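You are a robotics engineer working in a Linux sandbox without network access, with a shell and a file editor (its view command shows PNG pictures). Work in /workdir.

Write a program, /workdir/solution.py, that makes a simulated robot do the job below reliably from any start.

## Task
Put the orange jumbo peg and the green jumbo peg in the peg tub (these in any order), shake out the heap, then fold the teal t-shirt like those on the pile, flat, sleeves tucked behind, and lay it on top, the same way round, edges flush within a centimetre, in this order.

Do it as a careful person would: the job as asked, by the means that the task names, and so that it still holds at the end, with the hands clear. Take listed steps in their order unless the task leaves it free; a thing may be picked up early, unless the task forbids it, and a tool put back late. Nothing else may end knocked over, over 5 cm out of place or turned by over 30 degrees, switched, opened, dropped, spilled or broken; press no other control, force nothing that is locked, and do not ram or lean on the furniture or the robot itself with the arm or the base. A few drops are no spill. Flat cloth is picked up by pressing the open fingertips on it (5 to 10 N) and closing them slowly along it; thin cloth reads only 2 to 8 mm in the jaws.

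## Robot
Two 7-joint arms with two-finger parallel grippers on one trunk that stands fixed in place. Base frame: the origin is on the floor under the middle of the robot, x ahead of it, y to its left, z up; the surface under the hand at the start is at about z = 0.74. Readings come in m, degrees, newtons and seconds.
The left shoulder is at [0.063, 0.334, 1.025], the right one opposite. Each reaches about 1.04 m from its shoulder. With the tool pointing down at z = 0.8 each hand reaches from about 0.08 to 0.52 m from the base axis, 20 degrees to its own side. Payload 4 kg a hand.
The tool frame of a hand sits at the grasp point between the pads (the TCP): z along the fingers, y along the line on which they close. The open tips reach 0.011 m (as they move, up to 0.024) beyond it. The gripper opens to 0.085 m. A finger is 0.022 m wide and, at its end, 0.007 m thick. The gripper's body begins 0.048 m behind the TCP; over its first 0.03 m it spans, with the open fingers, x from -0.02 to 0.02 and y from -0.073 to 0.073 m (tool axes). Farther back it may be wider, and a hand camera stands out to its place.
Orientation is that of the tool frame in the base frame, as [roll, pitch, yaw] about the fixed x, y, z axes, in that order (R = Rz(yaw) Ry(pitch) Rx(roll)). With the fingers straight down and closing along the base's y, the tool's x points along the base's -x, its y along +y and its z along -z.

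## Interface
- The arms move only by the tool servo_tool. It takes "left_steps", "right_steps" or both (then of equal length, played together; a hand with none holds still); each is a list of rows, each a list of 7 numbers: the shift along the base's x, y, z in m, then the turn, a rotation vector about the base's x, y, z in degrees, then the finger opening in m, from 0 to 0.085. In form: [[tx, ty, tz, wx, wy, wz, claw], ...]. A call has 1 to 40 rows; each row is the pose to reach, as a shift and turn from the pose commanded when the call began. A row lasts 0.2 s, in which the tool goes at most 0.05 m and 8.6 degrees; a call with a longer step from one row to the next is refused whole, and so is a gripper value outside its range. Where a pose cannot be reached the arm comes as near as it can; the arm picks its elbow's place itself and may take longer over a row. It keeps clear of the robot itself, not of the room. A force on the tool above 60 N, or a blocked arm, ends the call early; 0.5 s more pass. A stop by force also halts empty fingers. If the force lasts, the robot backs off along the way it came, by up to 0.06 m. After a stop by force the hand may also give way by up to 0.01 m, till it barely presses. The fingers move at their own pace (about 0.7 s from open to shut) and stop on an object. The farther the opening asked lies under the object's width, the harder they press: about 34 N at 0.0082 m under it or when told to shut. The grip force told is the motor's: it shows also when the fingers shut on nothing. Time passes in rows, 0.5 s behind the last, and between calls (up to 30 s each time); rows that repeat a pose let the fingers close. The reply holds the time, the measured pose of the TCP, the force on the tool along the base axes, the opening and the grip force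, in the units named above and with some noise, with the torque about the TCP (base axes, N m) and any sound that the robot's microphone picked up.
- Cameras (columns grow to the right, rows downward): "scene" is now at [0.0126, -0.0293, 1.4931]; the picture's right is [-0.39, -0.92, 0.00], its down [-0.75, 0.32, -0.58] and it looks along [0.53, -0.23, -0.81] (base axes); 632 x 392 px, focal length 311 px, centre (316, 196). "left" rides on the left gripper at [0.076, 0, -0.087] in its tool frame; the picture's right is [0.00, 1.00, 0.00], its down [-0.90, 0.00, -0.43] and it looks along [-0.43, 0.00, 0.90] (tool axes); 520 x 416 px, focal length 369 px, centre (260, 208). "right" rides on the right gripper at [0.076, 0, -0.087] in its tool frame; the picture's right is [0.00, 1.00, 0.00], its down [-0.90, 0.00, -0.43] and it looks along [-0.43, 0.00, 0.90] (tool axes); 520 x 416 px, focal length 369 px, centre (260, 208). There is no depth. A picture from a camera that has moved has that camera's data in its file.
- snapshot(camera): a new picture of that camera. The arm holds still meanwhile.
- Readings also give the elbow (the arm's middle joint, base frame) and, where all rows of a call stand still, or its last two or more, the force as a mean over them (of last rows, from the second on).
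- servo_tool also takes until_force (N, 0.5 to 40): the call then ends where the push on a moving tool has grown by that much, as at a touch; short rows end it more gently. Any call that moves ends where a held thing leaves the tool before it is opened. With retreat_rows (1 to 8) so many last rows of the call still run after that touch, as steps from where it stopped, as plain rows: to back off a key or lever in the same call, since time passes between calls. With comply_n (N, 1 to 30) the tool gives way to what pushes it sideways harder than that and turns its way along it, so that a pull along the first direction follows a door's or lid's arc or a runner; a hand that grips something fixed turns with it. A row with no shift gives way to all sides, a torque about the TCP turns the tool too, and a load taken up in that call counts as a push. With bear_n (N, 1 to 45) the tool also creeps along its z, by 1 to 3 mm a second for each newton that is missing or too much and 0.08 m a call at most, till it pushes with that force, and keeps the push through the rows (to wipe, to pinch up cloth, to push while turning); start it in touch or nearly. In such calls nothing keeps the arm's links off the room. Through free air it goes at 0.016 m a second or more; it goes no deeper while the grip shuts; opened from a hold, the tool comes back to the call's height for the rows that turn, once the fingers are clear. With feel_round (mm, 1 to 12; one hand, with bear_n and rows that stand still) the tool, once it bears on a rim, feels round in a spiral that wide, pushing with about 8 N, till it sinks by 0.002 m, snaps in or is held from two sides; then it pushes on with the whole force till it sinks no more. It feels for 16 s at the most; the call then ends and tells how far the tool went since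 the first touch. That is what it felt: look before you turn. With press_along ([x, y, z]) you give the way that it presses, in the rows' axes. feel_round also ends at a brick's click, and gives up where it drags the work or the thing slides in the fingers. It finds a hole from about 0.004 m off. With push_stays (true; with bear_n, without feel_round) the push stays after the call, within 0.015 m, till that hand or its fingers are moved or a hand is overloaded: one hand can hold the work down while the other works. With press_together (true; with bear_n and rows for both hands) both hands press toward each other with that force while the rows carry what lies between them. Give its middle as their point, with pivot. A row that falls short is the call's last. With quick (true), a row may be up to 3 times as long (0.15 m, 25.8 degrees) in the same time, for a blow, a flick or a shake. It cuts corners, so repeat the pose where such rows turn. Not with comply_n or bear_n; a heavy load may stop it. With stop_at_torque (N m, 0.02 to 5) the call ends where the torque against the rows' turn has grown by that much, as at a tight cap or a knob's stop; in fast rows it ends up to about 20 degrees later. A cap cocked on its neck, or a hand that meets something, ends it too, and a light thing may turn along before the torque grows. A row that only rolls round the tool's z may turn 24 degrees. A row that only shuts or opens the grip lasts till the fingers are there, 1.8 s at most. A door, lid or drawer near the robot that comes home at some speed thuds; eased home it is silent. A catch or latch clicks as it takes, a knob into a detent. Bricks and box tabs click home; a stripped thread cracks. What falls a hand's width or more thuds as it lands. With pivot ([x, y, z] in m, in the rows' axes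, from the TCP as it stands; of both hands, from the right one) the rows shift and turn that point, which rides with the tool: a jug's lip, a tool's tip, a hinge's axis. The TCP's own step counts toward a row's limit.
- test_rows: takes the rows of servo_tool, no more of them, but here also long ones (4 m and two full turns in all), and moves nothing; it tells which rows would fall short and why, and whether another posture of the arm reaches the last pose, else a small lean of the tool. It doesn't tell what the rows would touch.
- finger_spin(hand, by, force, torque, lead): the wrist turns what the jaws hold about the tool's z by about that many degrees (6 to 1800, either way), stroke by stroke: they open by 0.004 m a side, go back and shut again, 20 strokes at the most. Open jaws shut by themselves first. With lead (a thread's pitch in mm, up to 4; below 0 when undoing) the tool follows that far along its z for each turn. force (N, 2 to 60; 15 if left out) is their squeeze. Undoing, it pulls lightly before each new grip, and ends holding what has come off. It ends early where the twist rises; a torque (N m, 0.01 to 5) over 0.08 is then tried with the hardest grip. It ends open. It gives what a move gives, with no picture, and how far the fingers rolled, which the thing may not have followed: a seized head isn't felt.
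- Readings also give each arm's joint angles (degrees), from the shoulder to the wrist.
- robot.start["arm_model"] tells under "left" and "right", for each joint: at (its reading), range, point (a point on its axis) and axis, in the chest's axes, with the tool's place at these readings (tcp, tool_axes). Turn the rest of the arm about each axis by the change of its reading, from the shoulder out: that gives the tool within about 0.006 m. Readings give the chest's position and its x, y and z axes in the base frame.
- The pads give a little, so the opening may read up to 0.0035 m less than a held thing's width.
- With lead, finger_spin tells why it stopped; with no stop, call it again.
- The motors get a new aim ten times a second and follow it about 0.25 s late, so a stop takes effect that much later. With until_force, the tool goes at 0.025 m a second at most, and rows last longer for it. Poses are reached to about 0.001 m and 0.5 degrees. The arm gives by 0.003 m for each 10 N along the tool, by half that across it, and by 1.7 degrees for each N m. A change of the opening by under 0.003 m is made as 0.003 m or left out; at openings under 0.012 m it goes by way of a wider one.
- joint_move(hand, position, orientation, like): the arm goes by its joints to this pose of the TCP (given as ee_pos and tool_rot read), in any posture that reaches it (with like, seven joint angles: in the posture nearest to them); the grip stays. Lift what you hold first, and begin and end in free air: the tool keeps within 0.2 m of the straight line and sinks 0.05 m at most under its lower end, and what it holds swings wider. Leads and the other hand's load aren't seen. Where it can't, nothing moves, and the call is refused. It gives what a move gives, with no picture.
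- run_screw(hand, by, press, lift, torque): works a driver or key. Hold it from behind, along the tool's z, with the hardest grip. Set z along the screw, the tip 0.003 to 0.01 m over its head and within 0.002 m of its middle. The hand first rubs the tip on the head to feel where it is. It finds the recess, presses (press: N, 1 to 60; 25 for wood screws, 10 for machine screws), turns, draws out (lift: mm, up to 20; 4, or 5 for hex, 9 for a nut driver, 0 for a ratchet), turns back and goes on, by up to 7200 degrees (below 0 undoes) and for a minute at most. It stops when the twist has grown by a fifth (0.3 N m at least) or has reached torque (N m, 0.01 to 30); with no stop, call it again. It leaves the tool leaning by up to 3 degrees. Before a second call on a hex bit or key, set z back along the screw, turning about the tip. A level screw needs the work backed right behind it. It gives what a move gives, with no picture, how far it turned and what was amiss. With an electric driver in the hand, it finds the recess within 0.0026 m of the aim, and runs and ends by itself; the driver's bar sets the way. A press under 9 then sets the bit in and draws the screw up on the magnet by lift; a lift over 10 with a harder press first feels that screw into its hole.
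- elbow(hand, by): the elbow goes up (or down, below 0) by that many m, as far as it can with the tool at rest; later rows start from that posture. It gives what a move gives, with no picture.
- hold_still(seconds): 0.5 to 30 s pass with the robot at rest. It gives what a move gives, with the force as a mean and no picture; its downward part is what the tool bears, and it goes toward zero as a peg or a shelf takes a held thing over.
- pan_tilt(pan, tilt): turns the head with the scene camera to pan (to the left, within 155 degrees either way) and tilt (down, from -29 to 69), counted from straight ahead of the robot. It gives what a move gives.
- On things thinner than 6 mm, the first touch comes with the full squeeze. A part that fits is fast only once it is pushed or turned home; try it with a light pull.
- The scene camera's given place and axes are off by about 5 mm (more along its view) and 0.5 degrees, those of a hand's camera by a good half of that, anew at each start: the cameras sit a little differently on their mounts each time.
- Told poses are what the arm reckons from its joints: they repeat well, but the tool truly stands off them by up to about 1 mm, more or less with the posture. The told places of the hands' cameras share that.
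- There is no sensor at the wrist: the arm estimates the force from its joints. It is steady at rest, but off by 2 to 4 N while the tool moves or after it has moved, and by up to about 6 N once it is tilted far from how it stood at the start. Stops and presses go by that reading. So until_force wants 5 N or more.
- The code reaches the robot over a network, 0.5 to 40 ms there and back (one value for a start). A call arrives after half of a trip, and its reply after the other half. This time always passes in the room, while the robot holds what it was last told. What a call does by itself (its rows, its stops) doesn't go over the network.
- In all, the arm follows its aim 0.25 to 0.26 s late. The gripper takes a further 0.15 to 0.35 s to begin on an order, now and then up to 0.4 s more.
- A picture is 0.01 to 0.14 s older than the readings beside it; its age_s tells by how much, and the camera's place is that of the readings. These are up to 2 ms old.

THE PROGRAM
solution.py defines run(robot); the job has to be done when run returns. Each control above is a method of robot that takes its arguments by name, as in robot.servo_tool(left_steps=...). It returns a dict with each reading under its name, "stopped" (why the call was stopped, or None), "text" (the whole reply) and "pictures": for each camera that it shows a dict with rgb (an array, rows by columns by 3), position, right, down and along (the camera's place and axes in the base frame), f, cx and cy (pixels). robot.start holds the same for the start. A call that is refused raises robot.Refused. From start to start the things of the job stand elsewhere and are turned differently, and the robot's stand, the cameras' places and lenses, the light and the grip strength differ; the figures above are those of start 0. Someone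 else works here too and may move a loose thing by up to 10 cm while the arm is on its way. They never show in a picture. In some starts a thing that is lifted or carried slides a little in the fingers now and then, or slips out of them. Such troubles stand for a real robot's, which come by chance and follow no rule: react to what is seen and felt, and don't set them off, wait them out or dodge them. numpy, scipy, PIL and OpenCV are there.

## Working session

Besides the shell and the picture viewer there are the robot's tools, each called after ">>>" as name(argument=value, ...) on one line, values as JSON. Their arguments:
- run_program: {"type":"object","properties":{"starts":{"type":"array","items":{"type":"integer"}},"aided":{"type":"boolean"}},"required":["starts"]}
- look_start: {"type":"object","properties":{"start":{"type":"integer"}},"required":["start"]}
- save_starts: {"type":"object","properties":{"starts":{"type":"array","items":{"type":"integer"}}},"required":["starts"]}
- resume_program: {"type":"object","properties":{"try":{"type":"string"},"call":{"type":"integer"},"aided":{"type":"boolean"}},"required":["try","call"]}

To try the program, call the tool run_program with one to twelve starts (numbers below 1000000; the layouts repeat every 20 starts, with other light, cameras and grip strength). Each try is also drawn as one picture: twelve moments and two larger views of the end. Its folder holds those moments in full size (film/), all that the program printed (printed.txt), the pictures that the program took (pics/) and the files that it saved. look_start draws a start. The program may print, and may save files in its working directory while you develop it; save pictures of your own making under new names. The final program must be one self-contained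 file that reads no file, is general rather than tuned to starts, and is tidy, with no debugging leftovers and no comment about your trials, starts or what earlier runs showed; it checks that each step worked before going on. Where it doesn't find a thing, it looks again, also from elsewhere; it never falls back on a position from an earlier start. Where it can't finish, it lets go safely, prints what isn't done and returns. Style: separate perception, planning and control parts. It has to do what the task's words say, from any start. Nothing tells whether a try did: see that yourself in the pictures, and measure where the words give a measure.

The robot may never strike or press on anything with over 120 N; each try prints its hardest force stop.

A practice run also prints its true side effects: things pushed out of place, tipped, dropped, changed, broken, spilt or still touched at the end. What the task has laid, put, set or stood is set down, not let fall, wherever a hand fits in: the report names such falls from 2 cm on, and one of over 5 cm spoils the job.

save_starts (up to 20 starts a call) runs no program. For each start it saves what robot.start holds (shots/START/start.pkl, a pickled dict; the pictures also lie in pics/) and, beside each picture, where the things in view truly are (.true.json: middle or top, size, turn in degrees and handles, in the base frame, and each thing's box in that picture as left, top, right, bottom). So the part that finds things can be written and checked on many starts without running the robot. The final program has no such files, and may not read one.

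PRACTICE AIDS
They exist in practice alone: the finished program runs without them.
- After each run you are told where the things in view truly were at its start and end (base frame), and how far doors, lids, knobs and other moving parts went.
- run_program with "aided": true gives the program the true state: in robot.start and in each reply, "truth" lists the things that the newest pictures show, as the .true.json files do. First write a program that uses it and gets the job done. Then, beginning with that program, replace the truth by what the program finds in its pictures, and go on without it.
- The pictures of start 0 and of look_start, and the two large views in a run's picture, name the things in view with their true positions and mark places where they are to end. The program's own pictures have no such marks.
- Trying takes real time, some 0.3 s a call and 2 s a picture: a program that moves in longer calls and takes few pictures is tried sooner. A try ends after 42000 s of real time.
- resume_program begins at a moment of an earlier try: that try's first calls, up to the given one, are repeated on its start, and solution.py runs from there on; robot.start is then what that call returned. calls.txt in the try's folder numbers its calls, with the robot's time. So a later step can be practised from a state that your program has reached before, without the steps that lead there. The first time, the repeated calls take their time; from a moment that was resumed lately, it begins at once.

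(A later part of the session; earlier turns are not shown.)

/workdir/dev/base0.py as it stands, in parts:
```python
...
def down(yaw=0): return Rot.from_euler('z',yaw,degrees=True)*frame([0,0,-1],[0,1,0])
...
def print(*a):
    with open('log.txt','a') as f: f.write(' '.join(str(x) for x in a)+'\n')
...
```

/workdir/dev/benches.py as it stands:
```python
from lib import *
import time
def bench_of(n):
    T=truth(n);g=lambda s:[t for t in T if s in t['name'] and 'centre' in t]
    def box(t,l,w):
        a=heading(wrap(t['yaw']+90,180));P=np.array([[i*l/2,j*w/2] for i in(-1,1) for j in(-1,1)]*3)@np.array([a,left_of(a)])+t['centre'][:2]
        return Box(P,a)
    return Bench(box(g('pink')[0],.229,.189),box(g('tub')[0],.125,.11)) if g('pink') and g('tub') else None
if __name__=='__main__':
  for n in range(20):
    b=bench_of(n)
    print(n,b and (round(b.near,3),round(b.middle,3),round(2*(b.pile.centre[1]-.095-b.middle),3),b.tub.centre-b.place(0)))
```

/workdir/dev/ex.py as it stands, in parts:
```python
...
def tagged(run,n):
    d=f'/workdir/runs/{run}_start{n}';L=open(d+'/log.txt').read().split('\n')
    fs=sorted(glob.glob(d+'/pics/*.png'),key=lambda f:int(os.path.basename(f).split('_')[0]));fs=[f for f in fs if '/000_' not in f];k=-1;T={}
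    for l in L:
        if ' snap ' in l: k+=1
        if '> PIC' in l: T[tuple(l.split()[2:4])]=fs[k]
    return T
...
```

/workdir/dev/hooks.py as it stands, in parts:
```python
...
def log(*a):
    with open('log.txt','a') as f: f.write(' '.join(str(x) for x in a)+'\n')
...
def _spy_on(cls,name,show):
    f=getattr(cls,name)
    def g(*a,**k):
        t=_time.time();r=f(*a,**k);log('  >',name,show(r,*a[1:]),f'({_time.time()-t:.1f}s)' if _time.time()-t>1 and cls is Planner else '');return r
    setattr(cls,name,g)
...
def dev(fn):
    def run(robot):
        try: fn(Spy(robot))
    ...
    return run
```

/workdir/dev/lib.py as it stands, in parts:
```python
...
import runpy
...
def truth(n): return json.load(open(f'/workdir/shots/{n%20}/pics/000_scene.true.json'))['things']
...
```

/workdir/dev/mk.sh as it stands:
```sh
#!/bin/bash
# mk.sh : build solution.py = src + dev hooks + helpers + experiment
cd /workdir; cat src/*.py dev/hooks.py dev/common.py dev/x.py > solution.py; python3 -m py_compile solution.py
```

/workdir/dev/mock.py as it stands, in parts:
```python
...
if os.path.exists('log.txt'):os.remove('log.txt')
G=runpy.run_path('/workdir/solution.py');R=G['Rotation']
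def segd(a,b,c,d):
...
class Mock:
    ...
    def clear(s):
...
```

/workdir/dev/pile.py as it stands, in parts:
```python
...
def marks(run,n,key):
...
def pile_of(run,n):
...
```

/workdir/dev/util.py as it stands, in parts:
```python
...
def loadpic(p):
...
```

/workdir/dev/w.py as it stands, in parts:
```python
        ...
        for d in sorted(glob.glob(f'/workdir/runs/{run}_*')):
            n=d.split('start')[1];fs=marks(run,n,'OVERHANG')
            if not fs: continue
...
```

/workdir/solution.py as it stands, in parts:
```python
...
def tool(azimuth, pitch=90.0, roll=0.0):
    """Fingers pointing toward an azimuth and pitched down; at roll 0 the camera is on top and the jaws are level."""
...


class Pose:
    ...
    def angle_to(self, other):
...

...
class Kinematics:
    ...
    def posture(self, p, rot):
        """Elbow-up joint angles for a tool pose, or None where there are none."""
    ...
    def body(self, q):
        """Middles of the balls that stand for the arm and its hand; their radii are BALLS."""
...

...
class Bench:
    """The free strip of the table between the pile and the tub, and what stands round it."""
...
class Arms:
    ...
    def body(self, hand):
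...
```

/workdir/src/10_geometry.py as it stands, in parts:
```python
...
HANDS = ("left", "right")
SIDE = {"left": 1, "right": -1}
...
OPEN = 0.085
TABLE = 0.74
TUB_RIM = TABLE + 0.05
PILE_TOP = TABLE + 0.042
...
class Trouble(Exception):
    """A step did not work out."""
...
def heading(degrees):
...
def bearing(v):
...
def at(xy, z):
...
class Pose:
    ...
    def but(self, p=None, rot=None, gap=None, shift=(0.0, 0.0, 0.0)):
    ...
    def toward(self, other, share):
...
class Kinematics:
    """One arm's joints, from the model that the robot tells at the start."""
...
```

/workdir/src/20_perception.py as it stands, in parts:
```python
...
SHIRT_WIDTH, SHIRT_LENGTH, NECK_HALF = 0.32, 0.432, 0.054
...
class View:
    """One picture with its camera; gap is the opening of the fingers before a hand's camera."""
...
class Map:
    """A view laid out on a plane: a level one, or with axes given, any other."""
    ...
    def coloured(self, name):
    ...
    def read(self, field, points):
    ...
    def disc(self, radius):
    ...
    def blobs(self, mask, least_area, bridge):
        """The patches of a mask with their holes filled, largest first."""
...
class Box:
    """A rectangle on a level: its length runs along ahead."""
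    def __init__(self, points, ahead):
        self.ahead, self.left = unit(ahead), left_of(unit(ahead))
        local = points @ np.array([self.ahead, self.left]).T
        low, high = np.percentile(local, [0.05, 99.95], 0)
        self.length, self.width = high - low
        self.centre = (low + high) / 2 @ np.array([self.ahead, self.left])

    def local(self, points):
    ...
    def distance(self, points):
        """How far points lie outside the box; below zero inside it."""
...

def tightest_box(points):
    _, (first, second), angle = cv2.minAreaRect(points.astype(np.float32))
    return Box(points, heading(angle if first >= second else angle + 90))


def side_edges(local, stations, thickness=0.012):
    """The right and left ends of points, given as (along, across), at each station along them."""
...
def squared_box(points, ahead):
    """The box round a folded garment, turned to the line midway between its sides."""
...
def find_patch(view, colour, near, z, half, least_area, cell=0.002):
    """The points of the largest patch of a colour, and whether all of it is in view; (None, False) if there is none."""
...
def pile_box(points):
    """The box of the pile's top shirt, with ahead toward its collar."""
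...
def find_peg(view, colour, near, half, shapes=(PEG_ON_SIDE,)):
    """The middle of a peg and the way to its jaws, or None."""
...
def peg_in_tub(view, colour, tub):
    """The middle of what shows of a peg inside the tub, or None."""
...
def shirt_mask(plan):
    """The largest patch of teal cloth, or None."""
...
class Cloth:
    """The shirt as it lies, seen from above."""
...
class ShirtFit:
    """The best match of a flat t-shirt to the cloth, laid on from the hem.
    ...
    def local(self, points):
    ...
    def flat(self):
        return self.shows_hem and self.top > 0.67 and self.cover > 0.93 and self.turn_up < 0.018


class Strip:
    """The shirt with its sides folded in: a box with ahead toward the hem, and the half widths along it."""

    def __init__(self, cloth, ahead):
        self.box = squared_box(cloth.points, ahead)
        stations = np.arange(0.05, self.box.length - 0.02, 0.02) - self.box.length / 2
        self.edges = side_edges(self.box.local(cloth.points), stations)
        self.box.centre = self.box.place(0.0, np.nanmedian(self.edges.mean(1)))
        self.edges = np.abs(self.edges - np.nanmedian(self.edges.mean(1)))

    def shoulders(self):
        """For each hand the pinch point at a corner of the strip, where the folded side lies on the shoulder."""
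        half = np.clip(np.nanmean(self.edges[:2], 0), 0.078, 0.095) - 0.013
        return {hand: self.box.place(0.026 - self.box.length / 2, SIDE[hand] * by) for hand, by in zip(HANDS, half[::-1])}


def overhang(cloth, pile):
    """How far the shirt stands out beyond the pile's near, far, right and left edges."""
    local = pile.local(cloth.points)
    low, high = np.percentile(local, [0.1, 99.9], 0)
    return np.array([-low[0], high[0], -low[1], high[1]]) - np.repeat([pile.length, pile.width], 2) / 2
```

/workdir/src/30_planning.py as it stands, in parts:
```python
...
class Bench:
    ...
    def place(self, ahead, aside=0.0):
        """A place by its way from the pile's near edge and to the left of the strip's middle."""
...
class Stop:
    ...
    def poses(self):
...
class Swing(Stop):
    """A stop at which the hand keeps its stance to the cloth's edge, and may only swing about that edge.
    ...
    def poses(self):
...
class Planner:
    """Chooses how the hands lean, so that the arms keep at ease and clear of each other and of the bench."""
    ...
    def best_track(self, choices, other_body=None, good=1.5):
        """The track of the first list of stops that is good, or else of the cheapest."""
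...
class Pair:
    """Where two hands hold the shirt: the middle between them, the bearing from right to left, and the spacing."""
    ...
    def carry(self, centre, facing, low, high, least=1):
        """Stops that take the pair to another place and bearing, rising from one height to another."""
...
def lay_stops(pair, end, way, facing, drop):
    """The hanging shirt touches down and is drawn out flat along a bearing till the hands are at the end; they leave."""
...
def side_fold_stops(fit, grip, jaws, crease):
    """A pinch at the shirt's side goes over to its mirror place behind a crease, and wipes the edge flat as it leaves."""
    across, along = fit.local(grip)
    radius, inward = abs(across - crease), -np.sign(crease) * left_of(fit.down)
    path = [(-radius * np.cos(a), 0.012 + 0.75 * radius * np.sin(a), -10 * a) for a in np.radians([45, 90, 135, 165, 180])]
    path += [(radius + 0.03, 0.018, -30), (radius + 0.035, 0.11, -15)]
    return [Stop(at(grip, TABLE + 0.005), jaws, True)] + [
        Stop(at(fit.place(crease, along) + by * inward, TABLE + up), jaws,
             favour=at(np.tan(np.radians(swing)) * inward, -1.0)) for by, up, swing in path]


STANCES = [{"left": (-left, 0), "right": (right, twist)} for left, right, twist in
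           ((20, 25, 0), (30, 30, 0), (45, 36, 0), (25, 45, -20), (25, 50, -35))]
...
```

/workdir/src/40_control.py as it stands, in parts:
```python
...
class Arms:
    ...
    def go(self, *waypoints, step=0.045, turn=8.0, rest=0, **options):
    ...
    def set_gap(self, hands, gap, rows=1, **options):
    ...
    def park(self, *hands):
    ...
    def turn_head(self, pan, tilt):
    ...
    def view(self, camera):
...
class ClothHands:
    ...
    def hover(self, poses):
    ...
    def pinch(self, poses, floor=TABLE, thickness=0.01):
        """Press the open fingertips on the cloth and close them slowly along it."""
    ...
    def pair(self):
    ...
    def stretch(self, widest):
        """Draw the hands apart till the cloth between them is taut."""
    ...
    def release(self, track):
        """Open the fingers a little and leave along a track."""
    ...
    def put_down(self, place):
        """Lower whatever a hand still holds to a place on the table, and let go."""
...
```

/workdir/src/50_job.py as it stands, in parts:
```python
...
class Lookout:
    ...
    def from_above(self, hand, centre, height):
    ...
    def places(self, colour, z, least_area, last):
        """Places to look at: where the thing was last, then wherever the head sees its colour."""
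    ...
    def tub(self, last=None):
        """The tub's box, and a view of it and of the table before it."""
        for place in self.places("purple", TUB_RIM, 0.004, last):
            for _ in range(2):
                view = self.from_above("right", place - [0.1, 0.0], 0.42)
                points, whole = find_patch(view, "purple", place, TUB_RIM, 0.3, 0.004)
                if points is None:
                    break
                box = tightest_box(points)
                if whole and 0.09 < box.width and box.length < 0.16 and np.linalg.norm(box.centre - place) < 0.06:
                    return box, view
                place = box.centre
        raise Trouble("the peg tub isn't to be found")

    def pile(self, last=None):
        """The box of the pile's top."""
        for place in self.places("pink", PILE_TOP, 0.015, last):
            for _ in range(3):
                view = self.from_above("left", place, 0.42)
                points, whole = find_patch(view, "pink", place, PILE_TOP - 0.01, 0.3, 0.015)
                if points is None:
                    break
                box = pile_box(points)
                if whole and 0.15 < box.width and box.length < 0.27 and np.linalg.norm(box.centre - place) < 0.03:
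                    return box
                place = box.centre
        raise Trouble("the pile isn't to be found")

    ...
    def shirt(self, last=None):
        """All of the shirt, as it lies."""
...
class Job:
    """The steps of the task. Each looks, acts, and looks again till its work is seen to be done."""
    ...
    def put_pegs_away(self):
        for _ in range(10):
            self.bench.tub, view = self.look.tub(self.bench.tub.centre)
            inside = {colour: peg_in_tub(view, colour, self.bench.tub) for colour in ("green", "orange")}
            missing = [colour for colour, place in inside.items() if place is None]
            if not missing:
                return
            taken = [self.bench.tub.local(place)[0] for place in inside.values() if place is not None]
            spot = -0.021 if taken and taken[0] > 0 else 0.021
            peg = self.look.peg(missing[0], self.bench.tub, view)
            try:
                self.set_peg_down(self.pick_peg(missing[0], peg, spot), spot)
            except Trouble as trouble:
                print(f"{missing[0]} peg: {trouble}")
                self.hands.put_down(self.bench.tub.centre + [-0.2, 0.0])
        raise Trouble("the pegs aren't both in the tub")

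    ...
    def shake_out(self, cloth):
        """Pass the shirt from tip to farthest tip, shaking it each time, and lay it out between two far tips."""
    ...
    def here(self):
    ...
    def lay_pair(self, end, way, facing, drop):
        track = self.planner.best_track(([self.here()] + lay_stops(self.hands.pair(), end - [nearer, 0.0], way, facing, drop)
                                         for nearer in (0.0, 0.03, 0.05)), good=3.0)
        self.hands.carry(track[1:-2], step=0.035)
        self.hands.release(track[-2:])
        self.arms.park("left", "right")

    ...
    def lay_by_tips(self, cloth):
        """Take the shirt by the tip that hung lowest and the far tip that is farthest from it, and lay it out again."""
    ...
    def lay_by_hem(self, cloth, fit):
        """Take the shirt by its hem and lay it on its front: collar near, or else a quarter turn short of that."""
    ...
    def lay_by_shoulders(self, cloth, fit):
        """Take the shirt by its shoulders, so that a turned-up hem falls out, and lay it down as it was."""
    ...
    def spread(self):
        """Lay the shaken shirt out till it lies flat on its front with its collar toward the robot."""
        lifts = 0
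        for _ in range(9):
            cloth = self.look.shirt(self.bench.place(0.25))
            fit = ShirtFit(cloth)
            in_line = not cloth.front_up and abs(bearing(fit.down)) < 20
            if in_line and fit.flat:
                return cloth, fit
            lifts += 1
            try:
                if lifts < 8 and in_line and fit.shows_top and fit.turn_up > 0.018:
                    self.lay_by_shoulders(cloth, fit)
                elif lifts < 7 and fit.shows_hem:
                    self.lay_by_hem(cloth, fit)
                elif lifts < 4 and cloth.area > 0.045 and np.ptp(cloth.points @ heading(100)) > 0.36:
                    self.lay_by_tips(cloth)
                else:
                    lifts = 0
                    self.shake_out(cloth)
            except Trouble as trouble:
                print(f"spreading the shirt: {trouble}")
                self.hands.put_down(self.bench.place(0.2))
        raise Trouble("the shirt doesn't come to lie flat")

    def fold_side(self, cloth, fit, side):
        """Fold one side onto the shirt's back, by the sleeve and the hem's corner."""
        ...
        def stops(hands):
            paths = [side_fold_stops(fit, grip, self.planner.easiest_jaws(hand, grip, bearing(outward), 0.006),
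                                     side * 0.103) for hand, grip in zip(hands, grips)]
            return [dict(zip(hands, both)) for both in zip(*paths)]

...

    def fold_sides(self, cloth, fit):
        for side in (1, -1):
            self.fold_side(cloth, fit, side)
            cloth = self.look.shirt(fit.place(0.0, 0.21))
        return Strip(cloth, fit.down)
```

```bash
cd /workdir/dev && cat > c1.py <<'E'
from ex import *
rows=[]
for n in (201,202,203,205,207,208,212,213,217,218):
    T=tagged('020',n);d=f'/workdir/runs/020_start{n}'
    fs=sorted(glob.glob(d+'/pics/*.png'),key=lambda f:int(os.path.basename(f).split('_')[0]))
    i=fs.index(T['H0','scene']);v=V(fs[i-1])
    b0,_=pile_of('020',n)
    P,_=find_patch(v,'pink',b0.centre,PILE_TOP-.021,.3,.015);b=pile_box(P)
    S,_=find_patch(V(T['H1','scene']),'pink',b.centre,PILE_TOP-.01,.2,.015);err=S.mean(0)-P.mean(0)
    u=V(T['U2','scene']);c=Cloth(u,b.centre,PILE_TOP+.008,.2);em=Cloth(u,b.centre,PILE_TOP+.022,.2).emblem
    L=b.local(c.points-err);near=side_edges(L[:,::-1],[-.05,0,.05])[:,0].mean();mid=side_edges(L,[-.02,0,.02,.04]).mean()
    e=b.local(em-err) if em is not None else [np.nan]*2
    f=Cloth(V(marks('020',n,'OVERHANG')[0]),b.centre,PILE_TOP+.008,.25);F=b.local(f.points);lo,hi=np.percentile(F,[.1,99.9],0)
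    fnear=side_edges(F[:,::-1],[-.05,0,.05])[:,0].mean();fmid=side_edges(F,[-.02,0,.02,.04]).mean()
    tr=[l for l in open(d+'/log.txt') if 'neck' in l][-1];neck=b.local(np.array(eval(tr.split('neck ')[1].split(']')[0]+']'))[:2])
    t=[x for x in truth(n) if 'pink' in x['name']][0]
    print(n,'size',np.round([b.length,b.width],3),'cerr',(b.local(t['centre'][:2])*1e3).round(),'scene',(err*1e3).round(),'U print',(np.array(e)*1e3).round(),'near',round(near*1e3),'mid',round(mid*1e3),'| F far',round(hi[0]*1e3),'near',round(lo[0]*1e3),round(fnear*1e3),'mid',round(fmid*1e3),'lr',round(lo[1]*1e3),round(hi[1]*1e3),'neck',(neck*1e3).round(),'print',f.front_up and (b.local(f.emblem)*1e3).round())
    rows.append([hi[0]-e[0],neck[0]-e[0],lo[0]-near,fmid-mid,(lo[1]+hi[1])/2-mid,mid,e[0]])
rows=np.array(rows)*1e3;print(np.nanmean(rows,0),np.nanstd(rows,0))
E
python3 c1.py
```

```text
201 size [0.225 0.187] cerr [2. 1.] scene [-4. -3.] U print [-4.  9.] near -91 mid 8 | F far 109 near -104 -103 mid 8 lr -83 99 neck [93. -2.] print [-18.   4.]
202 size [0.224 0.186] cerr [-2.  2.] scene [-4. -6.] U print [2. 2.] near -91 mid 10 | F far 117 near -98 -98 mid 7 lr -88 92 neck [ 87. -13.] print [-10.   1.]
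203 size [0.221 0.183] cerr [2. 0.] scene [-6.  5.] U print [-19.  25.] near -101 mid 1 | F far 103 near -107 -106 mid 3 lr -103 113 neck [87.  7.] print [-28.  23.]
205 size [0.227 0.189] cerr [ 1. -2.] scene [2. 2.] U print [-4. 14.] near -100 mid 19 | F far 113 near -107 -105 mid 18 lr -77 115 neck [85. -6.] print [-16.  12.]
207 size [0.225 0.187] cerr [4. 1.] scene [-11.   8.] U print [-15.   9.] near -93 mid -6 | F far 104 near -108 -106 mid -5 lr -105 91 neck [88.  5.] print [-24.   7.]
208 size [0.221 0.183] cerr [ 6. -2.] scene [12. -2.] U print [-20.  -5.] near -106 mid -7 | F far 96 near -110 -109 mid -5 lr -91 81 neck [ 83. -10.] print [-32. -11.]
212 size [0.222 0.185] cerr [4. 4.] scene [-8. 18.] U print [-16.   1.] near -110 mid 9 | F far 105 near -115 -114 mid 7 lr -86 95 neck [ 90. -18.] print [-30.   1.]
213 size [0.225 0.187] cerr [ 5. -2.] scene [-2. -1.] U print [-14.  -8.] near -102 mid 1 | F far 112 near -111 -110 mid 0 lr -86 89 neck [96. -3.] print [-26.  -7.]
217 size [0.221 0.183] cerr [6. 2.] scene [5. 2.] U print [-21.   1.] near -105 mid 3 | F far 99 near -112 -111 mid 3 lr -86 90 neck [87. -1.] print [-31.  -5.]
218 size [0.225 0.187] cerr [5. 3.] scene [1. 5.] U print [-26.  23.] near -108 mid 1 | F far 99 near -115 -114 mid 3 lr -94 101 neck [81. 34.] print [-35.  23.]
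[119.378 101.535  -8.188   0.031  -0.591   3.93  -13.793] [4.15  8.049 3.114 1.524 3.214 7.386 8.433]
```

```bash
cd /workdir && python3 - <<'E'
import re
def sub(f,a,b,cnt=1):
    s=open(f).read();assert s.count(a)>=1,(f,a);open(f,'w').write(s.replace(a,b) if cnt==0 else s.replace(a,b,cnt))
P='src/20_perception.py'
sub(P,'''        self.centre = (low + high) / 2 @ np.array([self.ahead, self.left])
''','''        self.centre, self.centroid = (low + high) / 2 @ np.array([self.ahead, self.left]), points.mean(0)
''')
sub(P,'''def tightest_box(points):
    _, (first, second), angle = cv2.minAreaRect(points.astype(np.float32))
    return Box(points, heading(angle if first >= second else angle + 90))
''','''def tightest_box(points, toward=(1.0, 0.0)):
    """The smallest box round points; of the two ways along its length, ahead is the one nearer to toward."""
    _, (first, second), angle = cv2.minAreaRect(points.astype(np.float32))
    ahead = heading(angle if first >= second else angle + 90)
    return Box(points, ahead if ahead @ toward >= 0 else -ahead)
''')
sub(P,'''        return self.shows_hem and self.top > 0.67 and self.cover > 0.93 and self.turn_up < 0.018
''','''        return (self.shows_hem and self.top > 0.69 and self.cover > 0.93 and self.turn_up < 0.018
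                and self.cloth.area > 0.131)
''')
s=open(P).read();i=s.index('class Strip:')
s=s[:i]+'''class Strip:
    """The shirt with its sides folded in: a box with ahead toward the hem, and the half widths along it."""

    def __init__(self, cloth, ahead):
        self.box = squared_box(cloth.points, ahead)
        stations = np.arange(0.05, self.box.length - 0.02, 0.02) - self.box.length / 2
        edges = side_edges(self.box.local(cloth.points), stations)
        middle = np.nanmedian(edges.mean(1))
        self.box.centre, self.halves = self.box.place(0.0, middle), np.abs(edges - middle)

    @property
    def even(self):
        return (abs(self.box.length - SHIRT_LENGTH) < 0.025 and abs(self.halves.mean() - 0.09) < 0.009
                and np.abs(self.halves - 0.088).max() < 0.021)

    def shoulders(self):
        """For each hand the pinch point at a corner of the strip, where the folded side lies on the shoulder."""
        half = np.clip(self.halves[:2].mean(0), 0.08, 0.095)[::-1] - 0.019
        return {hand: self.box.place(0.022 - self.box.length / 2, SIDE[hand] * by) for hand, by in zip(HANDS, half)}


def cloth_on_pile(view, pile, height):
    cloth = Cloth(view, pile.centre, PILE_TOP + height, 0.22)
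    if not cloth.found:
        raise Trouble("the shirt isn't seen on the pile")
    return cloth


def lower_half(view, pile):
    """Where the hem's middle is, along and across the pile, with only the strip's lower half laid down."""
    local = pile.local(cloth_on_pile(view, pile, 0.006).points)
    sides = side_edges(local, (0.02, 0.035, 0.05))
    hem = side_edges(local[:, ::-1], np.mean(sides) + np.array([-0.05, 0.0, 0.05]))[:, 1]
    if not abs(np.diff(sides).mean() - pile.width) < 0.035:
        raise Trouble("the strip's lower half doesn't lie folded on the pile")
    return np.array([hem.mean(), sides.mean()])


class PileGauge:
    """Measures on the pile with the head's camera. A view of the bare pile takes out that camera's own error."""

    COLLAR_BEYOND_PRINT, FOLD_BULGE = 0.119, 0.008

    def __init__(self, view, pile):
        points, _ = find_patch(view, "pink", pile.centre, PILE_TOP - 0.01, 0.22, 0.015)
        if points is None or np.linalg.norm(points.mean(0) - pile.centroid) > 0.035:
            raise Trouble("the pile is no longer where it was")
        self.pile, self.error = pile, points.mean(0) - pile.centroid

    def upper_half(self, view):
        """How far the held collar has to go along and across the pile to centre the shirt; the fold follows half way."""
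        emblem = cloth_on_pile(view, self.pile, 0.022).emblem
        if emblem is None:
            raise Trouble("the shirt's print doesn't show on top")
        local = self.pile.local(cloth_on_pile(view, self.pile, 0.008).points - self.error)
        collar = self.pile.local(emblem - self.error)[0] + self.COLLAR_BEYOND_PRINT
        fold = side_edges(local[:, ::-1], (-0.05, 0.0, 0.05))[:, 0].mean() - self.FOLD_BULGE
        return -np.nan_to_num([(collar + fold) / 1.5, side_edges(local, (-0.02, 0.0, 0.02, 0.04)).mean()])


def roughness(view, pile):
    """The contrast of the creases on the folded shirt, below its collar and apart from its print."""
    plan = Map(view, at(pile.centre, PILE_TOP + 0.015), 0.13, 0.001)
    cloth = shirt_mask(plan)
    plain = cloth & (cv2.dilate(plan.coloured("yellow").astype(np.uint8), plan.disc(0.004)) == 0)
    inner = plain & (cv2.erode(cloth.astype(np.uint8), plan.disc(0.016)) > 0)
    light = np.log(plan.rgb[..., 1] + plan.rgb[..., 2] + 0.05) * plain
    fine, coarse = (cv2.GaussianBlur(light, (0, 0), size)[inner]
                    / cv2.GaussianBlur(plain.astype(np.float32), (0, 0), size)[inner] for size in (1.8, 7))
    return float(np.percentile(np.abs(fine - coarse)[pile.local(plan.points(inner))[:, 0] < 0.04], 97))


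class Packet:
    """The folded shirt on the pile, seen from above.

    misfit is how far its worst edge is from the pile's, and off_centre how far its print is from the middle line.
    """

    def __init__(self, view, pile):
        cloth = cloth_on_pile(view, pile, 0.008)
        local, half = pile.local(cloth.points), np.array([pile.length, pile.width]) / 2
        outermost = np.percentile(local, [0.1, 99.9], 0) - [-half, half]
        sides = side_edges(local, np.arange(-0.08, 0.061, 0.02)) - [-half[1], half[1]]
        fold = side_edges(local[:, ::-1], (-0.06, -0.03, 0.0, 0.03, 0.06))[:, 0] + half[0]
        self.misfit = np.abs(np.r_[outermost.ravel(), sides.mean(0), fold.mean(), 0.65 * sides.ravel()]).max()
        under = Map(view, at(pile.centre, PILE_TOP - 0.01), 0.25, 0.002)
        uncovered = sum(np.sum(pile.distance(under.points(patch)) > 0.008)
                        for patch in under.blobs(under.coloured("pink"), 0.001, 0.002)) * under.cell ** 2
        self.in_place = cloth.front_up and self.misfit < 0.03 and uncovered < 0.0005
        self.off_centre = abs(pile.local(cloth.emblem)[1]) if self.in_place else np.inf
        self.roughness = roughness(view, pile) if self.in_place else np.inf

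    def neat(self, leniency):
        """Whether it is flush, centred and smooth; a leniency from 0 to 1 uses up the margin for errors of measure."""
        return (self.misfit < 0.0085 + 0.0015 * leniency and self.off_centre < 0.013 + 0.005 * leniency
                and self.roughness < 0.105 + 0.04 * leniency)
'''
open(P,'w').write(s)

L='src/30_planning.py'
sub(L,"(radius + 0.03, 0.018, -30)","(radius + 0.03, 0.022, -30)")
s=open(L).read();i=s.index('STANCES = ')
s=s[:i]+'''class Laying:
    """The way of both hands that lifts the strip by its shoulders and folds it in half as they lay it on the pile.

    Paths over the pile are (along it from its middle, height above its top, swing of the fingers).
    """

    STANCES = [{"left": (-left, 0), "right": (right, twist)} for left, right, twist in
               ((20, 25, 0), (30, 30, 0), (45, 36, 0), (25, 45, -20), (25, 50, -35))]
    LIFT = [(0.025, 0.08), (0.125, 0.28), (0.165, 0.47)]
    PATHS = {"hang": [(0.063, 0.445, 0)],
             "lower half": [(0.058, 0.381, 0), (-0.017, 0.347, 0), (-0.118, 0.295, 0), (-0.127, 0.238, 10)],
             "upper half": [(-0.076, 0.204, -10), (-0.012, 0.152, -20), (0.044, 0.08, -30), (0.066, 0.028, -30)],
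             "wipe": [(0.118, 0.03, -30), (0.123, 0.13, -10)]}
    HEM_PLACE = 0.088

    def __init__(self, planner, grips, pile):
        self.pile, self.wider = pile, 0.0
        self.pair = Pair({hand: at(grips[hand], TABLE) for hand in HANDS}, dict.fromkeys(HANDS, 0.0))
        track = iter(planner.best_track(map(self.stops, self.STANCES)))
        self.pinch, self.lift = next(track), [next(track) for _ in self.LIFT]
        self.parts = {name: [next(track) for _ in path] for name, path in self.PATHS.items()}

    def stops(self, stances):
        def both(centre, z, facing, best=0, swings=range(-40, 41, 10)):
            half = self.pair.span / 2 * heading(facing)
            return {hand: Swing(at(centre + SIDE[hand] * half, z), facing, stances[hand], best, swings) for hand in HANDS}

        centre, facing = self.pair.centre, self.pair.bearing
        return ([both(centre, TABLE + 0.005, facing, swings=())]
                + [both(centre + by * heading(facing - 90), TABLE + up, facing) for by, up in self.LIFT]
                + [both(self.pile.place(along, 0.0), PILE_TOP + up, bearing(self.pile.left), swing)
                   for path in self.PATHS.values() for along, up, swing in path])

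    def part(self, name, shift, up=0.0):
        """A part of the way, shifted along and across the pile, with the hands as wide as the stretched cloth."""
        return [{hand: pose.but(shift=at(shift[0] * self.pile.ahead
                                         + (shift[1] + SIDE[hand] * self.wider / 2) * self.pile.left, up))
                 for hand, pose in poses.items()} for poses in self.parts[name]]
'''
open(L,'w').write(s)

J='src/50_job.py'
sub(J,'''        for place in self.places("purple", TUB_RIM, 0.004, last):''','''        for place in self.places("purple", TUB_RIM, 0.004, last and last.centre):''')
sub(J,"box = tightest_box(points)\n                if whole and 0.09","box = tightest_box(points, last.ahead) if last else tightest_box(points)\n                if whole and 0.09")
sub(J,"self.look.tub(self.bench.tub.centre)","self.look.tub(self.bench.tub)",0)
sub(J,'''self.places("pink", PILE_TOP, 0.015, last)''','''self.places("pink", PILE_TOP, 0.015, last and last.centre)''')
sub(J,"PILE_TOP - 0.01, 0.3, 0.015","PILE_TOP - 0.021, 0.3, 0.015")
sub(J,'''        track = self.planner.best_track(([self.here()] + lay_stops(self.hands.pair(), end - [nearer, 0.0], way, facing, drop)
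                                         for nearer in (0.0, 0.03, 0.05)), good=3.0)
''','''        """Lay the hanging shirt out; nearer to the robot and with a shorter draw where the arms need that."""
        track = self.planner.best_track(
            ([self.here()] + lay_stops(self.hands.pair(), end - [nearer, 0.0], way, facing, drop - shorter)
             for nearer, shorter in ((0.0, 0.0), (0.03, 0.0), (0.03, 0.04), (0.05, 0.0), (0.05, 0.06), (0.08, 0.0))), good=3.0)
''')
sub(J,"side * 0.103","side * 0.108")
s=open(J).read();i=s.index('    def fold_sides(')
s=s[:i]+'''    def fold_sides(self, cloth, fit):
        for side in (1, -1):
            self.fold_side(cloth, fit, side)
            cloth = self.look.shirt(fit.place(0.0, 0.21))
        strip = Strip(cloth, fit.down)
        if cloth.front_up or not strip.even:
            raise Trouble("the sides aren't folded in evenly")
        return strip

    def lay_on_pile(self, strip):
        """Lift the strip by its shoulders, lay its lower half on the pile and fold its upper half over that."""
        pile = self.bench.pile = self.look.pile(self.bench.pile)
        laying = Laying(self.planner, strip.shoulders(), pile)
        self.arms.park(*HANDS)
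        self.arms.turn_head(bearing(pile.centre), 52)
        gauge = PileGauge(self.arms.view("scene"), pile)
        self.hands.hover(laying.pinch)
        self.hands.pinch(laying.pinch)
        self.hands.carry(laying.lift)
        self.hands.stretch(laying.pair.span + 0.012)
        laying.wider = self.hands.pair().span - laying.pair.span
        self.lay_lower_half(laying)
        self.lay_upper_half(laying, gauge)

    def lay_lower_half(self, laying):
        """Let the strip come to rest and lay it down; lift it and lay it anew where its hem is seen to be off."""
        shift = np.zeros(2)
        for tries_left in (2, 1, 0):
            self.hands.carry(laying.part("hang", shift), rest=10)
            self.hands.carry(laying.part("lower half", shift), step=0.025)
            error = lower_half(self.arms.view("right"), laying.pile) - [laying.HEM_PLACE, 0.0]
            if np.all(np.abs(error) < [0.012, 0.005]) or not tries_left:
                return
            self.hands.carry(laying.part("lower half", shift, 0.02)[-2::-1], step=0.025)
            shift = np.clip(shift - np.nan_to_num(error), -0.04, 0.04)

    def lay_upper_half(self, laying, gauge):
        """Bring the collar down a little short, draw it to where the edges are flush, and let go."""
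        shift = np.zeros(2)
        self.hands.carry(laying.part("upper half", shift), step=0.025)
        for _ in range(3):
            by = gauge.upper_half(self.arms.view("scene"))
            if by[0] < 0.002 and abs(by[1]) < 0.002:
                break
            shift = np.clip(shift + [max(by[0], 0.0), by[1]], [0.0, -0.015], [0.03, 0.015])
            self.hands.carry(laying.part("upper half", shift)[-1:], step=0.008)
        self.hands.release(laying.part("wipe", shift))
        self.arms.park("right")

    def fold_shirt(self):
        """Shake the shirt out, fold it and lay it on the pile; from the start again till it is seen to lie neatly."""
        for attempt in range(10):
            try:
                self.lay_on_pile(self.fold_sides(*self.spread()))
                pile = self.bench.pile
                packet = Packet(self.look.from_above("left", pile.centre, 0.42), pile)
                self.arms.park(*HANDS)
                if packet.neat(min(1.0, attempt / 3)):
                    return
                print("folding the shirt: it doesn't lie neatly on the pile")
            except Trouble as trouble:
                print(f"folding the shirt: {trouble}")
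                self.hands.put_down(self.bench.place(0.2))
        raise Trouble("the shirt doesn't come to lie neatly on the pile")

    def let_go(self):
        try:
            self.hands.put_down(self.bench.place(0.2) if self.bench else np.array([0.5, 0.0]))
        except Trouble:
            self.arms.set_gap(HANDS, OPEN)


def run(robot):
    job = Job(robot)
    steps = [(job.survey, "finding the pile and the tub"), (job.put_pegs_away, "putting the pegs in the tub"),
             (job.fold_shirt, "shaking out the t-shirt, folding it and laying it on the pile")]
    for done, (step, _) in enumerate(steps):
        try:
            step()
        except (Trouble, robot.Refused) as trouble:
            job.let_go()
            print(f"Stopped: {trouble}. Not done: {'; '.join(name for _, name in steps[done:])}.")
            return
    print("Done: the pegs are in the tub and the t-shirt lies folded on the pile.")
'''
open(J,'w').write(s)
sub(J,'''        """Lay the shaken shirt out till it lies flat on its front with its collar toward the robot."""
        lifts = 0
        for _ in range(9):
            cloth = self.look.shirt(self.bench.place(0.25))
            fit = ShirtFit(cloth)
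            in_line = not cloth.front_up and abs(bearing(fit.down)) < 20
            if in_line and fit.flat:
                return cloth, fit
            lifts += 1
            try:
                if lifts < 8 and in_line and fit.shows_top and fit.turn_up > 0.018:
                    self.lay_by_shoulders(cloth, fit)
                elif lifts < 7 and fit.shows_hem:
                    self.lay_by_hem(cloth, fit)
                elif lifts < 4 and cloth.area > 0.045 and np.ptp(cloth.points @ heading(100)) > 0.36:
                    self.lay_by_tips(cloth)
                else:
                    lifts = 0
                    self.shake_out(cloth)
            except Trouble as trouble:
''','''        """Shake the shirt out, and lay it out till it lies flat on its front with its collar toward the robot."""
        lifts = np.inf
        for _ in range(12):
            cloth = self.look.shirt(self.bench.place(0.25) if lifts < np.inf else None)
            fit = ShirtFit(cloth)
            in_line = not cloth.front_up and abs(bearing(fit.down)) < 20
            if lifts < np.inf and in_line and fit.flat:
                return cloth, fit
            lifts += 1
            try:
                if lifts < 8 and in_line and fit.shows_top and fit.turn_up > 0.018:
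                    self.lay_by_shoulders(cloth, fit)
                elif lifts < 7 and fit.shows_hem:
                    self.lay_by_hem(cloth, fit)
                elif lifts < 4 and cloth.area > 0.045 and np.ptp(cloth.points @ heading(100)) > 0.36:
                    self.lay_by_tips(cloth)
                else:
                    self.shake_out(cloth)
                    lifts = 0
            except Trouble as trouble:
''')
E
grep -n "def put_pegs_away" -A20 src/50_job.py
```

```text
103:    def put_pegs_away(self):
104-        for _ in range(10):
105-            self.bench.tub, view = self.look.tub(self.bench.tub)
106-            inside = {colour: peg_in_tub(view, colour, self.bench.tub) for colour in ("green", "orange")}
107-            missing = [colour for colour, place in inside.items() if place is None]
108-            if not missing:
109-                return
110-            taken = [self.bench.tub.local(place)[0] for place in inside.values() if place is not None]
111-            spot = -0.021 if taken and taken[0] > 0 else 0.021
112-            peg = self.look.peg(missing[0], self.bench.tub, view)
113-            try:
114-                self.set_peg_down(self.pick_peg(missing[0], peg, spot), spot)
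115-            except Trouble as trouble:
116-                print(f"{missing[0]} peg: {trouble}")
117-                self.hands.put_down(self.bench.tub.centre + [-0.2, 0.0])
118-        raise Trouble("the pegs aren't both in the tub")
119-
120-    def pick_peg(self, colour, peg, spot):
121-        """Take a peg by its spring. Returns the way from the fingertips to its middle, in the tool's axes."""
122-        arms, hand = self.arms, "right"
123-        for _ in range(4):
```

```bash
cd /workdir && python3 - <<'E'
def sub(f,a,b,cnt=1):
    s=open(f).read();assert s.count(a)>=1,(f,a);open(f,'w').write(s.replace(a,b) if cnt==0 else s.replace(a,b,cnt))
J='src/50_job.py'
sub(J,'''        for _ in range(10):
            self.bench.tub, view = self.look.tub(self.bench.tub)
            inside = {colour: peg_in_tub(view, colour, self.bench.tub) for colour in ("green", "orange")}
            missing = [colour for colour, place in inside.items() if place is None]
''','''        """Put the pegs in the tub side by side. One that was seen there and shows nowhere lies under the other."""
        seen_inside = set()
        for _ in range(10):
            self.bench.tub, view = self.look.tub(self.bench.tub)
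            inside = {colour: peg_in_tub(view, colour, self.bench.tub) for colour in ("green", "orange")}
            seen_inside |= {colour for colour, place in inside.items() if place is not None}
            missing = [colour for colour, place in inside.items() if place is None
                       and (colour not in seen_inside or find_peg(view, colour, view.position[:2], 0.27))]
''')
sub(J,'''        lifts = np.inf
''','''        self.arms.park(*HANDS)
        lifts = np.inf
''')
E
cat > dev/x.py <<'E'
CAP=1000
def _spy_fn(name,show):
    f=globals()[name]
    def g(*a,**k):
        r=f(*a,**k);log('  >',name,show(r,*a));return r
    globals()[name]=g
_spy_fn('lower_half',lambda r,*a:r)
_spy_on(PileGauge,'upper_half',lambda r,*a:r)
_spy_on(ClothHands,'stretch',lambda r,*a:a)
def _init(cls,show):
    f=cls.__init__
    def g(s,*a):
        f(s,*a);log('  >',show(s,*a))
    cls.__init__=g
_init(Strip,lambda s,*a:f'STRIP {s.box.centre} {bearing(s.box.ahead):.0f} len {s.box.length:.3f} mean {s.halves.mean():.3f} min {s.halves.min():.3f} max {s.halves.max():.3f} even {s.even}')
_init(PileGauge,lambda s,v,p:f'GAUGE {s.error}\npile {p.centre} {bearing(p.ahead):.2f} {p.length:.4f} {p.width:.4f}')
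_init(Packet,lambda s,v,p:f'OVERHANG misfit {s.misfit:.4f} off {s.off_centre:.4f} rough {s.roughness:.3f}')
_print=print
def print(*a):
    log('  > SAY',*a);_print(*a)
run=dev(run)
E
bash dev/mk.sh; cd dev; cat > e.py <<'E'
from benches import *
from ex import *
import pickle
start=pickle.load(open('/workdir/shots/19/start.pkl','rb'))
K={h:Kinematics(start,h) for h in HANDS};P=Planner(K)
_t=Planner.track;costs=[]
def tr(s,*a):
    r=_t(s,*a);costs.append(round(r[1],1));return r
Planner.track=tr
for n in range(20):
    b=bench_of(n)
    if b is None: print(n,None);continue
    P.bench=b
    for dx,dy,ang in((0,0,0),(-.02,.04,8),(.02,-.04,-8)):
        c=b.place(max(0,.33-b.near)+dx,-.02+dy)+.022*heading(ang);costs.clear()
        try:
            t=time.time();L=Laying(P,{h:c+SIDE[h]*.068*heading(90+ang) for h in HANDS},b.pile);r=L.parts['lower half'][-1]['right']
            print(n if dx==0 else '',costs,'sw',round(np.degrees(np.arctan2(r.ahead[:2]@b.pile.ahead,-r.ahead[2]))),'camx',round(r.rot.apply([1,0,0])[0],1),end=' | ')
        except Trouble: print(n,'FAIL',costs,end=' | ')
    print(round(time.time()-t,1))
E
python3 e.py
```

```text
0 [0.7] sw 0 camx -0.0 |  [0.7] sw 0 camx -0.0 |  [0.8] sw 0 camx -0.0 | 0.3
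1 [0.7] sw 0 camx -0.0 |  [0.7] sw 0 camx -0.0 |  [0.7] sw 0 camx -0.0 | 0.3
2 [0.7] sw 0 camx -0.0 |  [0.6] sw 0 camx -0.0 |  [0.7] sw 0 camx -0.0 | 0.2
3 None
4 [0.7] sw 0 camx -0.0 |  [0.9] sw 0 camx -0.0 |  [0.8] sw 0 camx -0.0 | 0.2
5 [0.6] sw 0 camx 0.0 |  [0.6] sw 0 camx 0.0 |  [0.7] sw 0 camx 0.0 | 0.3
6 [0.7] sw -10 camx 0.1 |  [0.7] sw -10 camx 0.1 |  [0.7] sw -10 camx 0.1 | 0.3
7 [0.7] sw 0 camx -0.0 |  [0.7] sw 0 camx -0.0 |  [0.8] sw 0 camx -0.0 | 0.3
8 [0.7] sw 0 camx -0.0 |  [0.7] sw 0 camx -0.0 |  [0.7] sw 0 camx -0.0 | 0.3
9 [0.7] sw 0 camx -0.0 |  [0.6] sw 0 camx -0.0 |  [0.7] sw 0 camx -0.0 | 0.3
10 [0.9] sw 0 camx -0.1 |  [0.8] sw 0 camx -0.1 |  [0.9] sw 0 camx -0.1 | 0.2
11 [0.9] sw 10 camx -0.2 |  [0.9] sw 10 camx -0.2 |  [0.9] sw 10 camx -0.2 | 0.2
12 [0.6] sw 0 camx -0.0 |  [0.6] sw 0 camx -0.0 |  [0.7] sw 0 camx -0.0 | 0.3
13 [1.1] sw 10 camx -0.1 |  [1.1] sw 10 camx -0.1 |  [1.1] sw 10 camx -0.1 | 0.2
14 [0.8] sw 0 camx -0.0 |  [0.7] sw 0 camx -0.0 |  [0.9] sw 0 camx -0.0 | 0.2
15 [0.9] sw 0 camx 0.0 |  [0.8] sw 0 camx 0.0 |  [0.9] sw 0 camx 0.0 | 0.2
16 [0.7] sw 0 camx -0.0 |  [0.7] sw 0 camx -0.0 |  [0.8] sw 0 camx -0.0 | 0.2
17 [0.7] sw 0 camx -0.0 |  [0.7] sw 0 camx -0.0 |  [0.8] sw 0 camx -0.0 | 0.3
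18 [0.7] sw 0 camx -0.0 |  [0.6] sw 0 camx -0.0 |  [0.7] sw 0 camx -0.0 | 0.3
19 [0.7] sw -10 camx 0.0 |  [0.7] sw -10 camx 0.0 |  [0.7] sw -10 camx 0.0 | 0.3
```

```bash
cd /workdir/dev && cat > c2.py <<'E'
from ex import *
for n in (201,202,203,205,207,208,212,213,217,218):
    T=tagged('020',n);d=f'/workdir/runs/020_start{n}'
    fs=sorted(glob.glob(d+'/pics/*.png'),key=lambda f:int(os.path.basename(f).split('_')[0]))
    i=fs.index(T['H0','scene']);v=V(fs[i-1])
    b0,_=pile_of('020',n)
    P,_=find_patch(v,'pink',b0.centre,PILE_TOP-.021,.3,.015);b=pile_box(P)
    g=PileGauge(V(T['H1','scene']),b)
    g0=[PileGauge(V(f),b).error*1e3 for f in fs if 'scene' in f][1]
    try: u=g.upper_half(V(T['U2','scene']))*1e3
    except Trouble as t: u=t
    p=Packet(V(marks('020',n,'OVERHANG')[0]),b)
    s=V(marks('020',n,'STRIP')[0]);s=Strip(Cloth(s,s.position[:2]+[.07,0]),[1,0])
    print(n,(g.error*1e3).round(),g0.round(),lower_half(View(loadpic(T['L2','right']),0.),b),u,round(p.misfit,4),round(p.off_centre,4),round(p.roughness,3),p.in_place,p.neat(0),p.neat(1),s.even,s.halves.mean().round(3))
E
python3 c2.py
```

```text
Traceback (most recent call last):
  File "/workdir/dev/c2.py", line 9, in <module>
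    g0=[PileGauge(V(f),b).error*1e3 for f in fs if 'scene' in f][1]
        ~~~~~~~~~^^^^^^^^
  File "src", line 579, in __init__
lib.Trouble: the pile is no longer where it was
```

```bash
cd /workdir && python3 - <<'E'
def sub(f,a,b,cnt=1):
    s=open(f).read();assert s.count(a)>=1,(f,a);open(f,'w').write(s.replace(a,b) if cnt==0 else s.replace(a,b,cnt))
L='src/30_planning.py'
sub(L,'''    Paths over the pile are (along it from its middle, height above its top, swing of the fingers).
''','''    Paths over the pile are (along it from its middle, height above its top, best swing of the fingers, and the
    other swings allowed where those are few). At the end of the lower half the right hand's camera has to see the hem.
''')
sub(L,"(-0.127, 0.238, 10)]","(-0.127, 0.238, 10, (0, 20))]")
sub(L,'''bearing(self.pile.left), swing)
                   for path in self.PATHS.values() for along, up, swing in path])''','''bearing(self.pile.left), *swings)
                   for path in self.PATHS.values() for along, up, *swings in path])''')
E
cd dev; python3 e.py | cut -c1-110; sed -i 's/^    g0=.*/    g0=[PileGauge(V(f),b).error*1e3 for f in fs if "scene" in f and "000_" not in f][0] if 0 else PileGauge(V([f for f in fs if "scene" in f and "000_" not in f][0]),b).error*1e3/' c2.py; python3 c2.py
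```

```text
0 [0.7] sw 0 camx -0.0 |  [0.7] sw 0 camx -0.0 |  [0.8] sw 0 camx -0.0 | 0.2
1 [0.7] sw 0 camx -0.0 |  [0.7] sw 0 camx -0.0 |  [0.7] sw 0 camx -0.0 | 0.3
2 [0.7] sw 0 camx -0.0 |  [0.6] sw 0 camx -0.0 |  [0.7] sw 0 camx -0.0 | 0.3
3 None
4 [0.8] sw 0 camx -0.0 |  [0.9] sw 0 camx -0.0 |  [0.9] sw 0 camx -0.0 | 0.3
5 [0.6] sw 0 camx 0.0 |  [0.6] sw 0 camx 0.0 |  [0.7] sw 0 camx 0.0 | 0.3
6 [0.7] sw 0 camx -0.0 |  [0.7] sw 0 camx -0.0 |  [0.8] sw 0 camx -0.0 | 0.4
7 [0.7] sw 0 camx -0.0 |  [0.7] sw 0 camx -0.0 |  [0.8] sw 0 camx -0.0 | 0.3
8 [0.7] sw 0 camx -0.0 |  [0.7] sw 0 camx -0.0 |  [0.7] sw 0 camx -0.0 | 0.3
9 [0.7] sw 0 camx -0.0 |  [0.6] sw 0 camx -0.0 |  [0.7] sw 0 camx -0.0 | 0.3
10 [0.9] sw 0 camx -0.1 |  [0.8] sw 0 camx -0.1 |  [0.9] sw 0 camx -0.1 | 0.2
11 [0.9] sw 10 camx -0.2 |  [0.9] sw 10 camx -0.2 |  [0.9] sw 10 camx -0.2 | 0.2
12 [0.6] sw 0 camx -0.0 |  [0.6] sw 0 camx -0.0 |  [0.7] sw 0 camx -0.0 | 0.3
13 [1.1] sw 10 camx -0.1 |  [1.1] sw 10 camx -0.1 |  [1.1] sw 10 camx -0.1 | 0.2
14 [0.8] sw 0 camx -0.0 |  [0.7] sw 0 camx -0.0 |  [0.9] sw 0 camx -0.0 | 0.2
15 [0.9] sw 0 camx 0.0 |  [0.8] sw 0 camx 0.0 |  [0.9] sw 0 camx 0.0 | 0.2
16 [0.8] sw 0 camx -0.0 |  [0.8] sw 0 camx -0.0 |  [0.8] sw 0 camx -0.0 | 0.3
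17 [0.7] sw 0 camx -0.0 |  [0.7] sw 0 camx -0.0 |  [0.8] sw 0 camx -0.0 | 0.3
18 [0.7] sw 0 camx -0.0 |  [0.6] sw 0 camx -0.0 |  [0.7] sw 0 camx -0.0 | 0.3
19 [0.7] sw 0 camx -0.0 |  [0.7] sw 0 camx -0.0 |  [0.8] sw 0 camx -0.0 | 0.3
201 [-4. -3.] [-5. -3.] [0.106 0.011] [-10.559  -8.017] 0.0128 0.0045 0.119 True False False True 0.086
202 [-4. -6.] [-7. -7.] [0.103 0.016] [-14.779  -9.958] 0.0157 0.0005 0.082 True False False False 0.08
203 [-6.  5.] [-3.  8.] [0.107 0.023] [ 5.722 -1.22 ] 0.0218 0.0234 0.154 True False False True 0.085
205 [2. 2.] [3. 1.] [0.088 0.016] [ -4.708 -18.936] 0.0213 0.0124 0.048 True False False True 0.085
207 [-11.   8.] [-7. 14.] [ 0.095 -0.006] [-2.195  5.915] 0.0119 0.0068 0.109 True False False False 0.08
208 [12. -2.] [11. -7.] [ 0.1   -0.009] [10.045  7.118] 0.0148 0.0107 0.08 True False False True 0.086
212 [-8. 18.] [-1. 21.] [0.094 0.017] [ 9.874 -8.827] 0.0146 0.0009 0.082 True False False True 0.084
213 [-2. -1.] [-4. -2.] [ 0.104 -0.003] [ 3.457 -1.057] 0.0082 0.0069 0.067 True True True True 0.083
217 [5. 2.] [7. 1.] [0.104 0.003] [ 9.965 -3.259] 0.0115 0.0052 0.132 True False False False 0.078
218 [1. 5.] [5. 8.] [ 0.107 -0.005] [15.448 -1.06 ] 0.0134 0.0231 0.051 True False False True 0.089
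```

```bash
cd /workdir && bash dev/mk.sh && cd dev && cat > dry.py <<'E'
"""dry run of solution.py's late steps on saved pictures"""
import pickle,glob,os,sys
from ex import tagged,marks,loadpic
from benches import bench_of
G={};os.chdir('/tmp');exec(compile(open('/workdir/solution.py').read(),'solution','exec'),G);globals().update({k:v for k,v in G.items() if k not in('print','__builtins__')})
G['log']=lambda *a:sys.stdout.write(' '.join(map(str,a))+'\n')
start=pickle.load(open('/workdir/shots/19/start.pkl','rb'))
class R:
    Refused=KeyError
    def __init__(s): s.start=start
for n in (213,205):
    job=Job(R());A=job.arms;T=tagged('020',n)
    def play(rows,**o):
        for h,r in rows.items():
            for a,b in zip([A.pose[h]]+r,r): assert np.linalg.norm(a.p-b.p)<.05 and a.angle_to(b)<8.6
            A.pose[h]=r[-1]
        print('   play',len(r),{h[0]:A.pose[h].tip for h in rows},o)
    A.play=play;A.travel=lambda h,p:A.pose.__setitem__(h,p);A.holds=lambda h,t:t<0.005;A.turn_head=lambda *a:0
    A.body=lambda h:A.kinematics[h].body(A.kinematics[h].posture(np.array([0.36,0.46*SIDE[h],1.1]),tool(15*SIDE[h],75)))
    fs=sorted(glob.glob(f'/workdir/runs/020_start{n}/pics/*.png'),key=lambda f:int(os.path.basename(f).split('_')[0]))
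    Q={'left':[fs[fs.index(T['H0','scene'])-1],marks('020',n,'OVERHANG')[0]],'scene':[T['H1','scene']]+[T['U2','scene']]*3,'right':[T['L1','right']]*3}
    A.view=lambda c:View(loadpic(Q[c].pop(0)),None if c=='scene' else 0. if c=='right' else OPEN)
    b=bench_of(n);job.bench=job.planner.bench=Bench(b.pile,b.tub)
    s=View(loadpic(marks('020',n,'STRIP')[0]),OPEN);s=Strip(Cloth(s,s.position[:2]+[.07,0]),[1,0])
    job.spread=lambda:(0,0);job.fold_sides=lambda *a:s
    try: job.fold_shirt()
    except IndexError as e: print('second attempt')
E
python3 dry.py 2>&1 | cut -c1-170 | grep -v "play" ; python3 -m pyflakes ../solution.py 2>&1 | head
```

```text
  > STRIP [ 0.686 -0.002] 4 len 0.442 mean 0.083 min 0.072 max 0.087 even True
  > track (1.09, {'l': [20, 20, 20, 28, 28, 28, 22, 20, 20, 22, 28, 28, 22, 20, 20], 'r': [25, 25, 25, 32, 46, 46, 32, 27, 27, 25, 25, 27, 27, 32, 38]}) 
  > GAUGE [-0.002 -0.002]
pile [0.573 0.319] 2.49 0.2256 0.1870
  > stretch (0.14212429711906718,) 
  > lower_half [ 0.109 -0.005]
  > lower_half [ 0.109 -0.005]
  > lower_half [ 0.109 -0.005]
  > upper_half [ 0.003 -0.001] 
  > upper_half [ 0.003 -0.001] 
  > upper_half [ 0.003 -0.001] 
  > OVERHANG misfit 0.0080 off 0.0069 rough 0.067
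  > STRIP [ 0.576 -0.09 ] 9 len 0.435 mean 0.085 min 0.069 max 0.104 even True
  > track (0.6, {'l': [20, 20, 20, 22, 22, 20, 20, 22, 22, 22, 28, 28, 22, 20, 22], 'r': [25, 25, 25, 27, 32, 27, 25, 25, 25, 27, 32, 38, 38, 32, 27]}) 
  > GAUGE [0.002 0.002]
pile [0.456 0.21 ] 1.28 0.2274 0.1889
  > stretch (0.14204925201106147,) 
  > lower_half [0.101 0.021]
  > lower_half [0.101 0.021]
  > lower_half [0.101 0.021]
  > upper_half [-0.004 -0.019] 
  > upper_half [-0.004 -0.019] 
  > upper_half [-0.004 -0.019] 
  > OVERHANG misfit 0.0213 off 0.0124 rough 0.048
  > SAY folding the shirt: it doesn't lie neatly on the pile
folding the shirt: it doesn't lie neatly on the pile
second attempt
python3.13: No module named pyflakes
```

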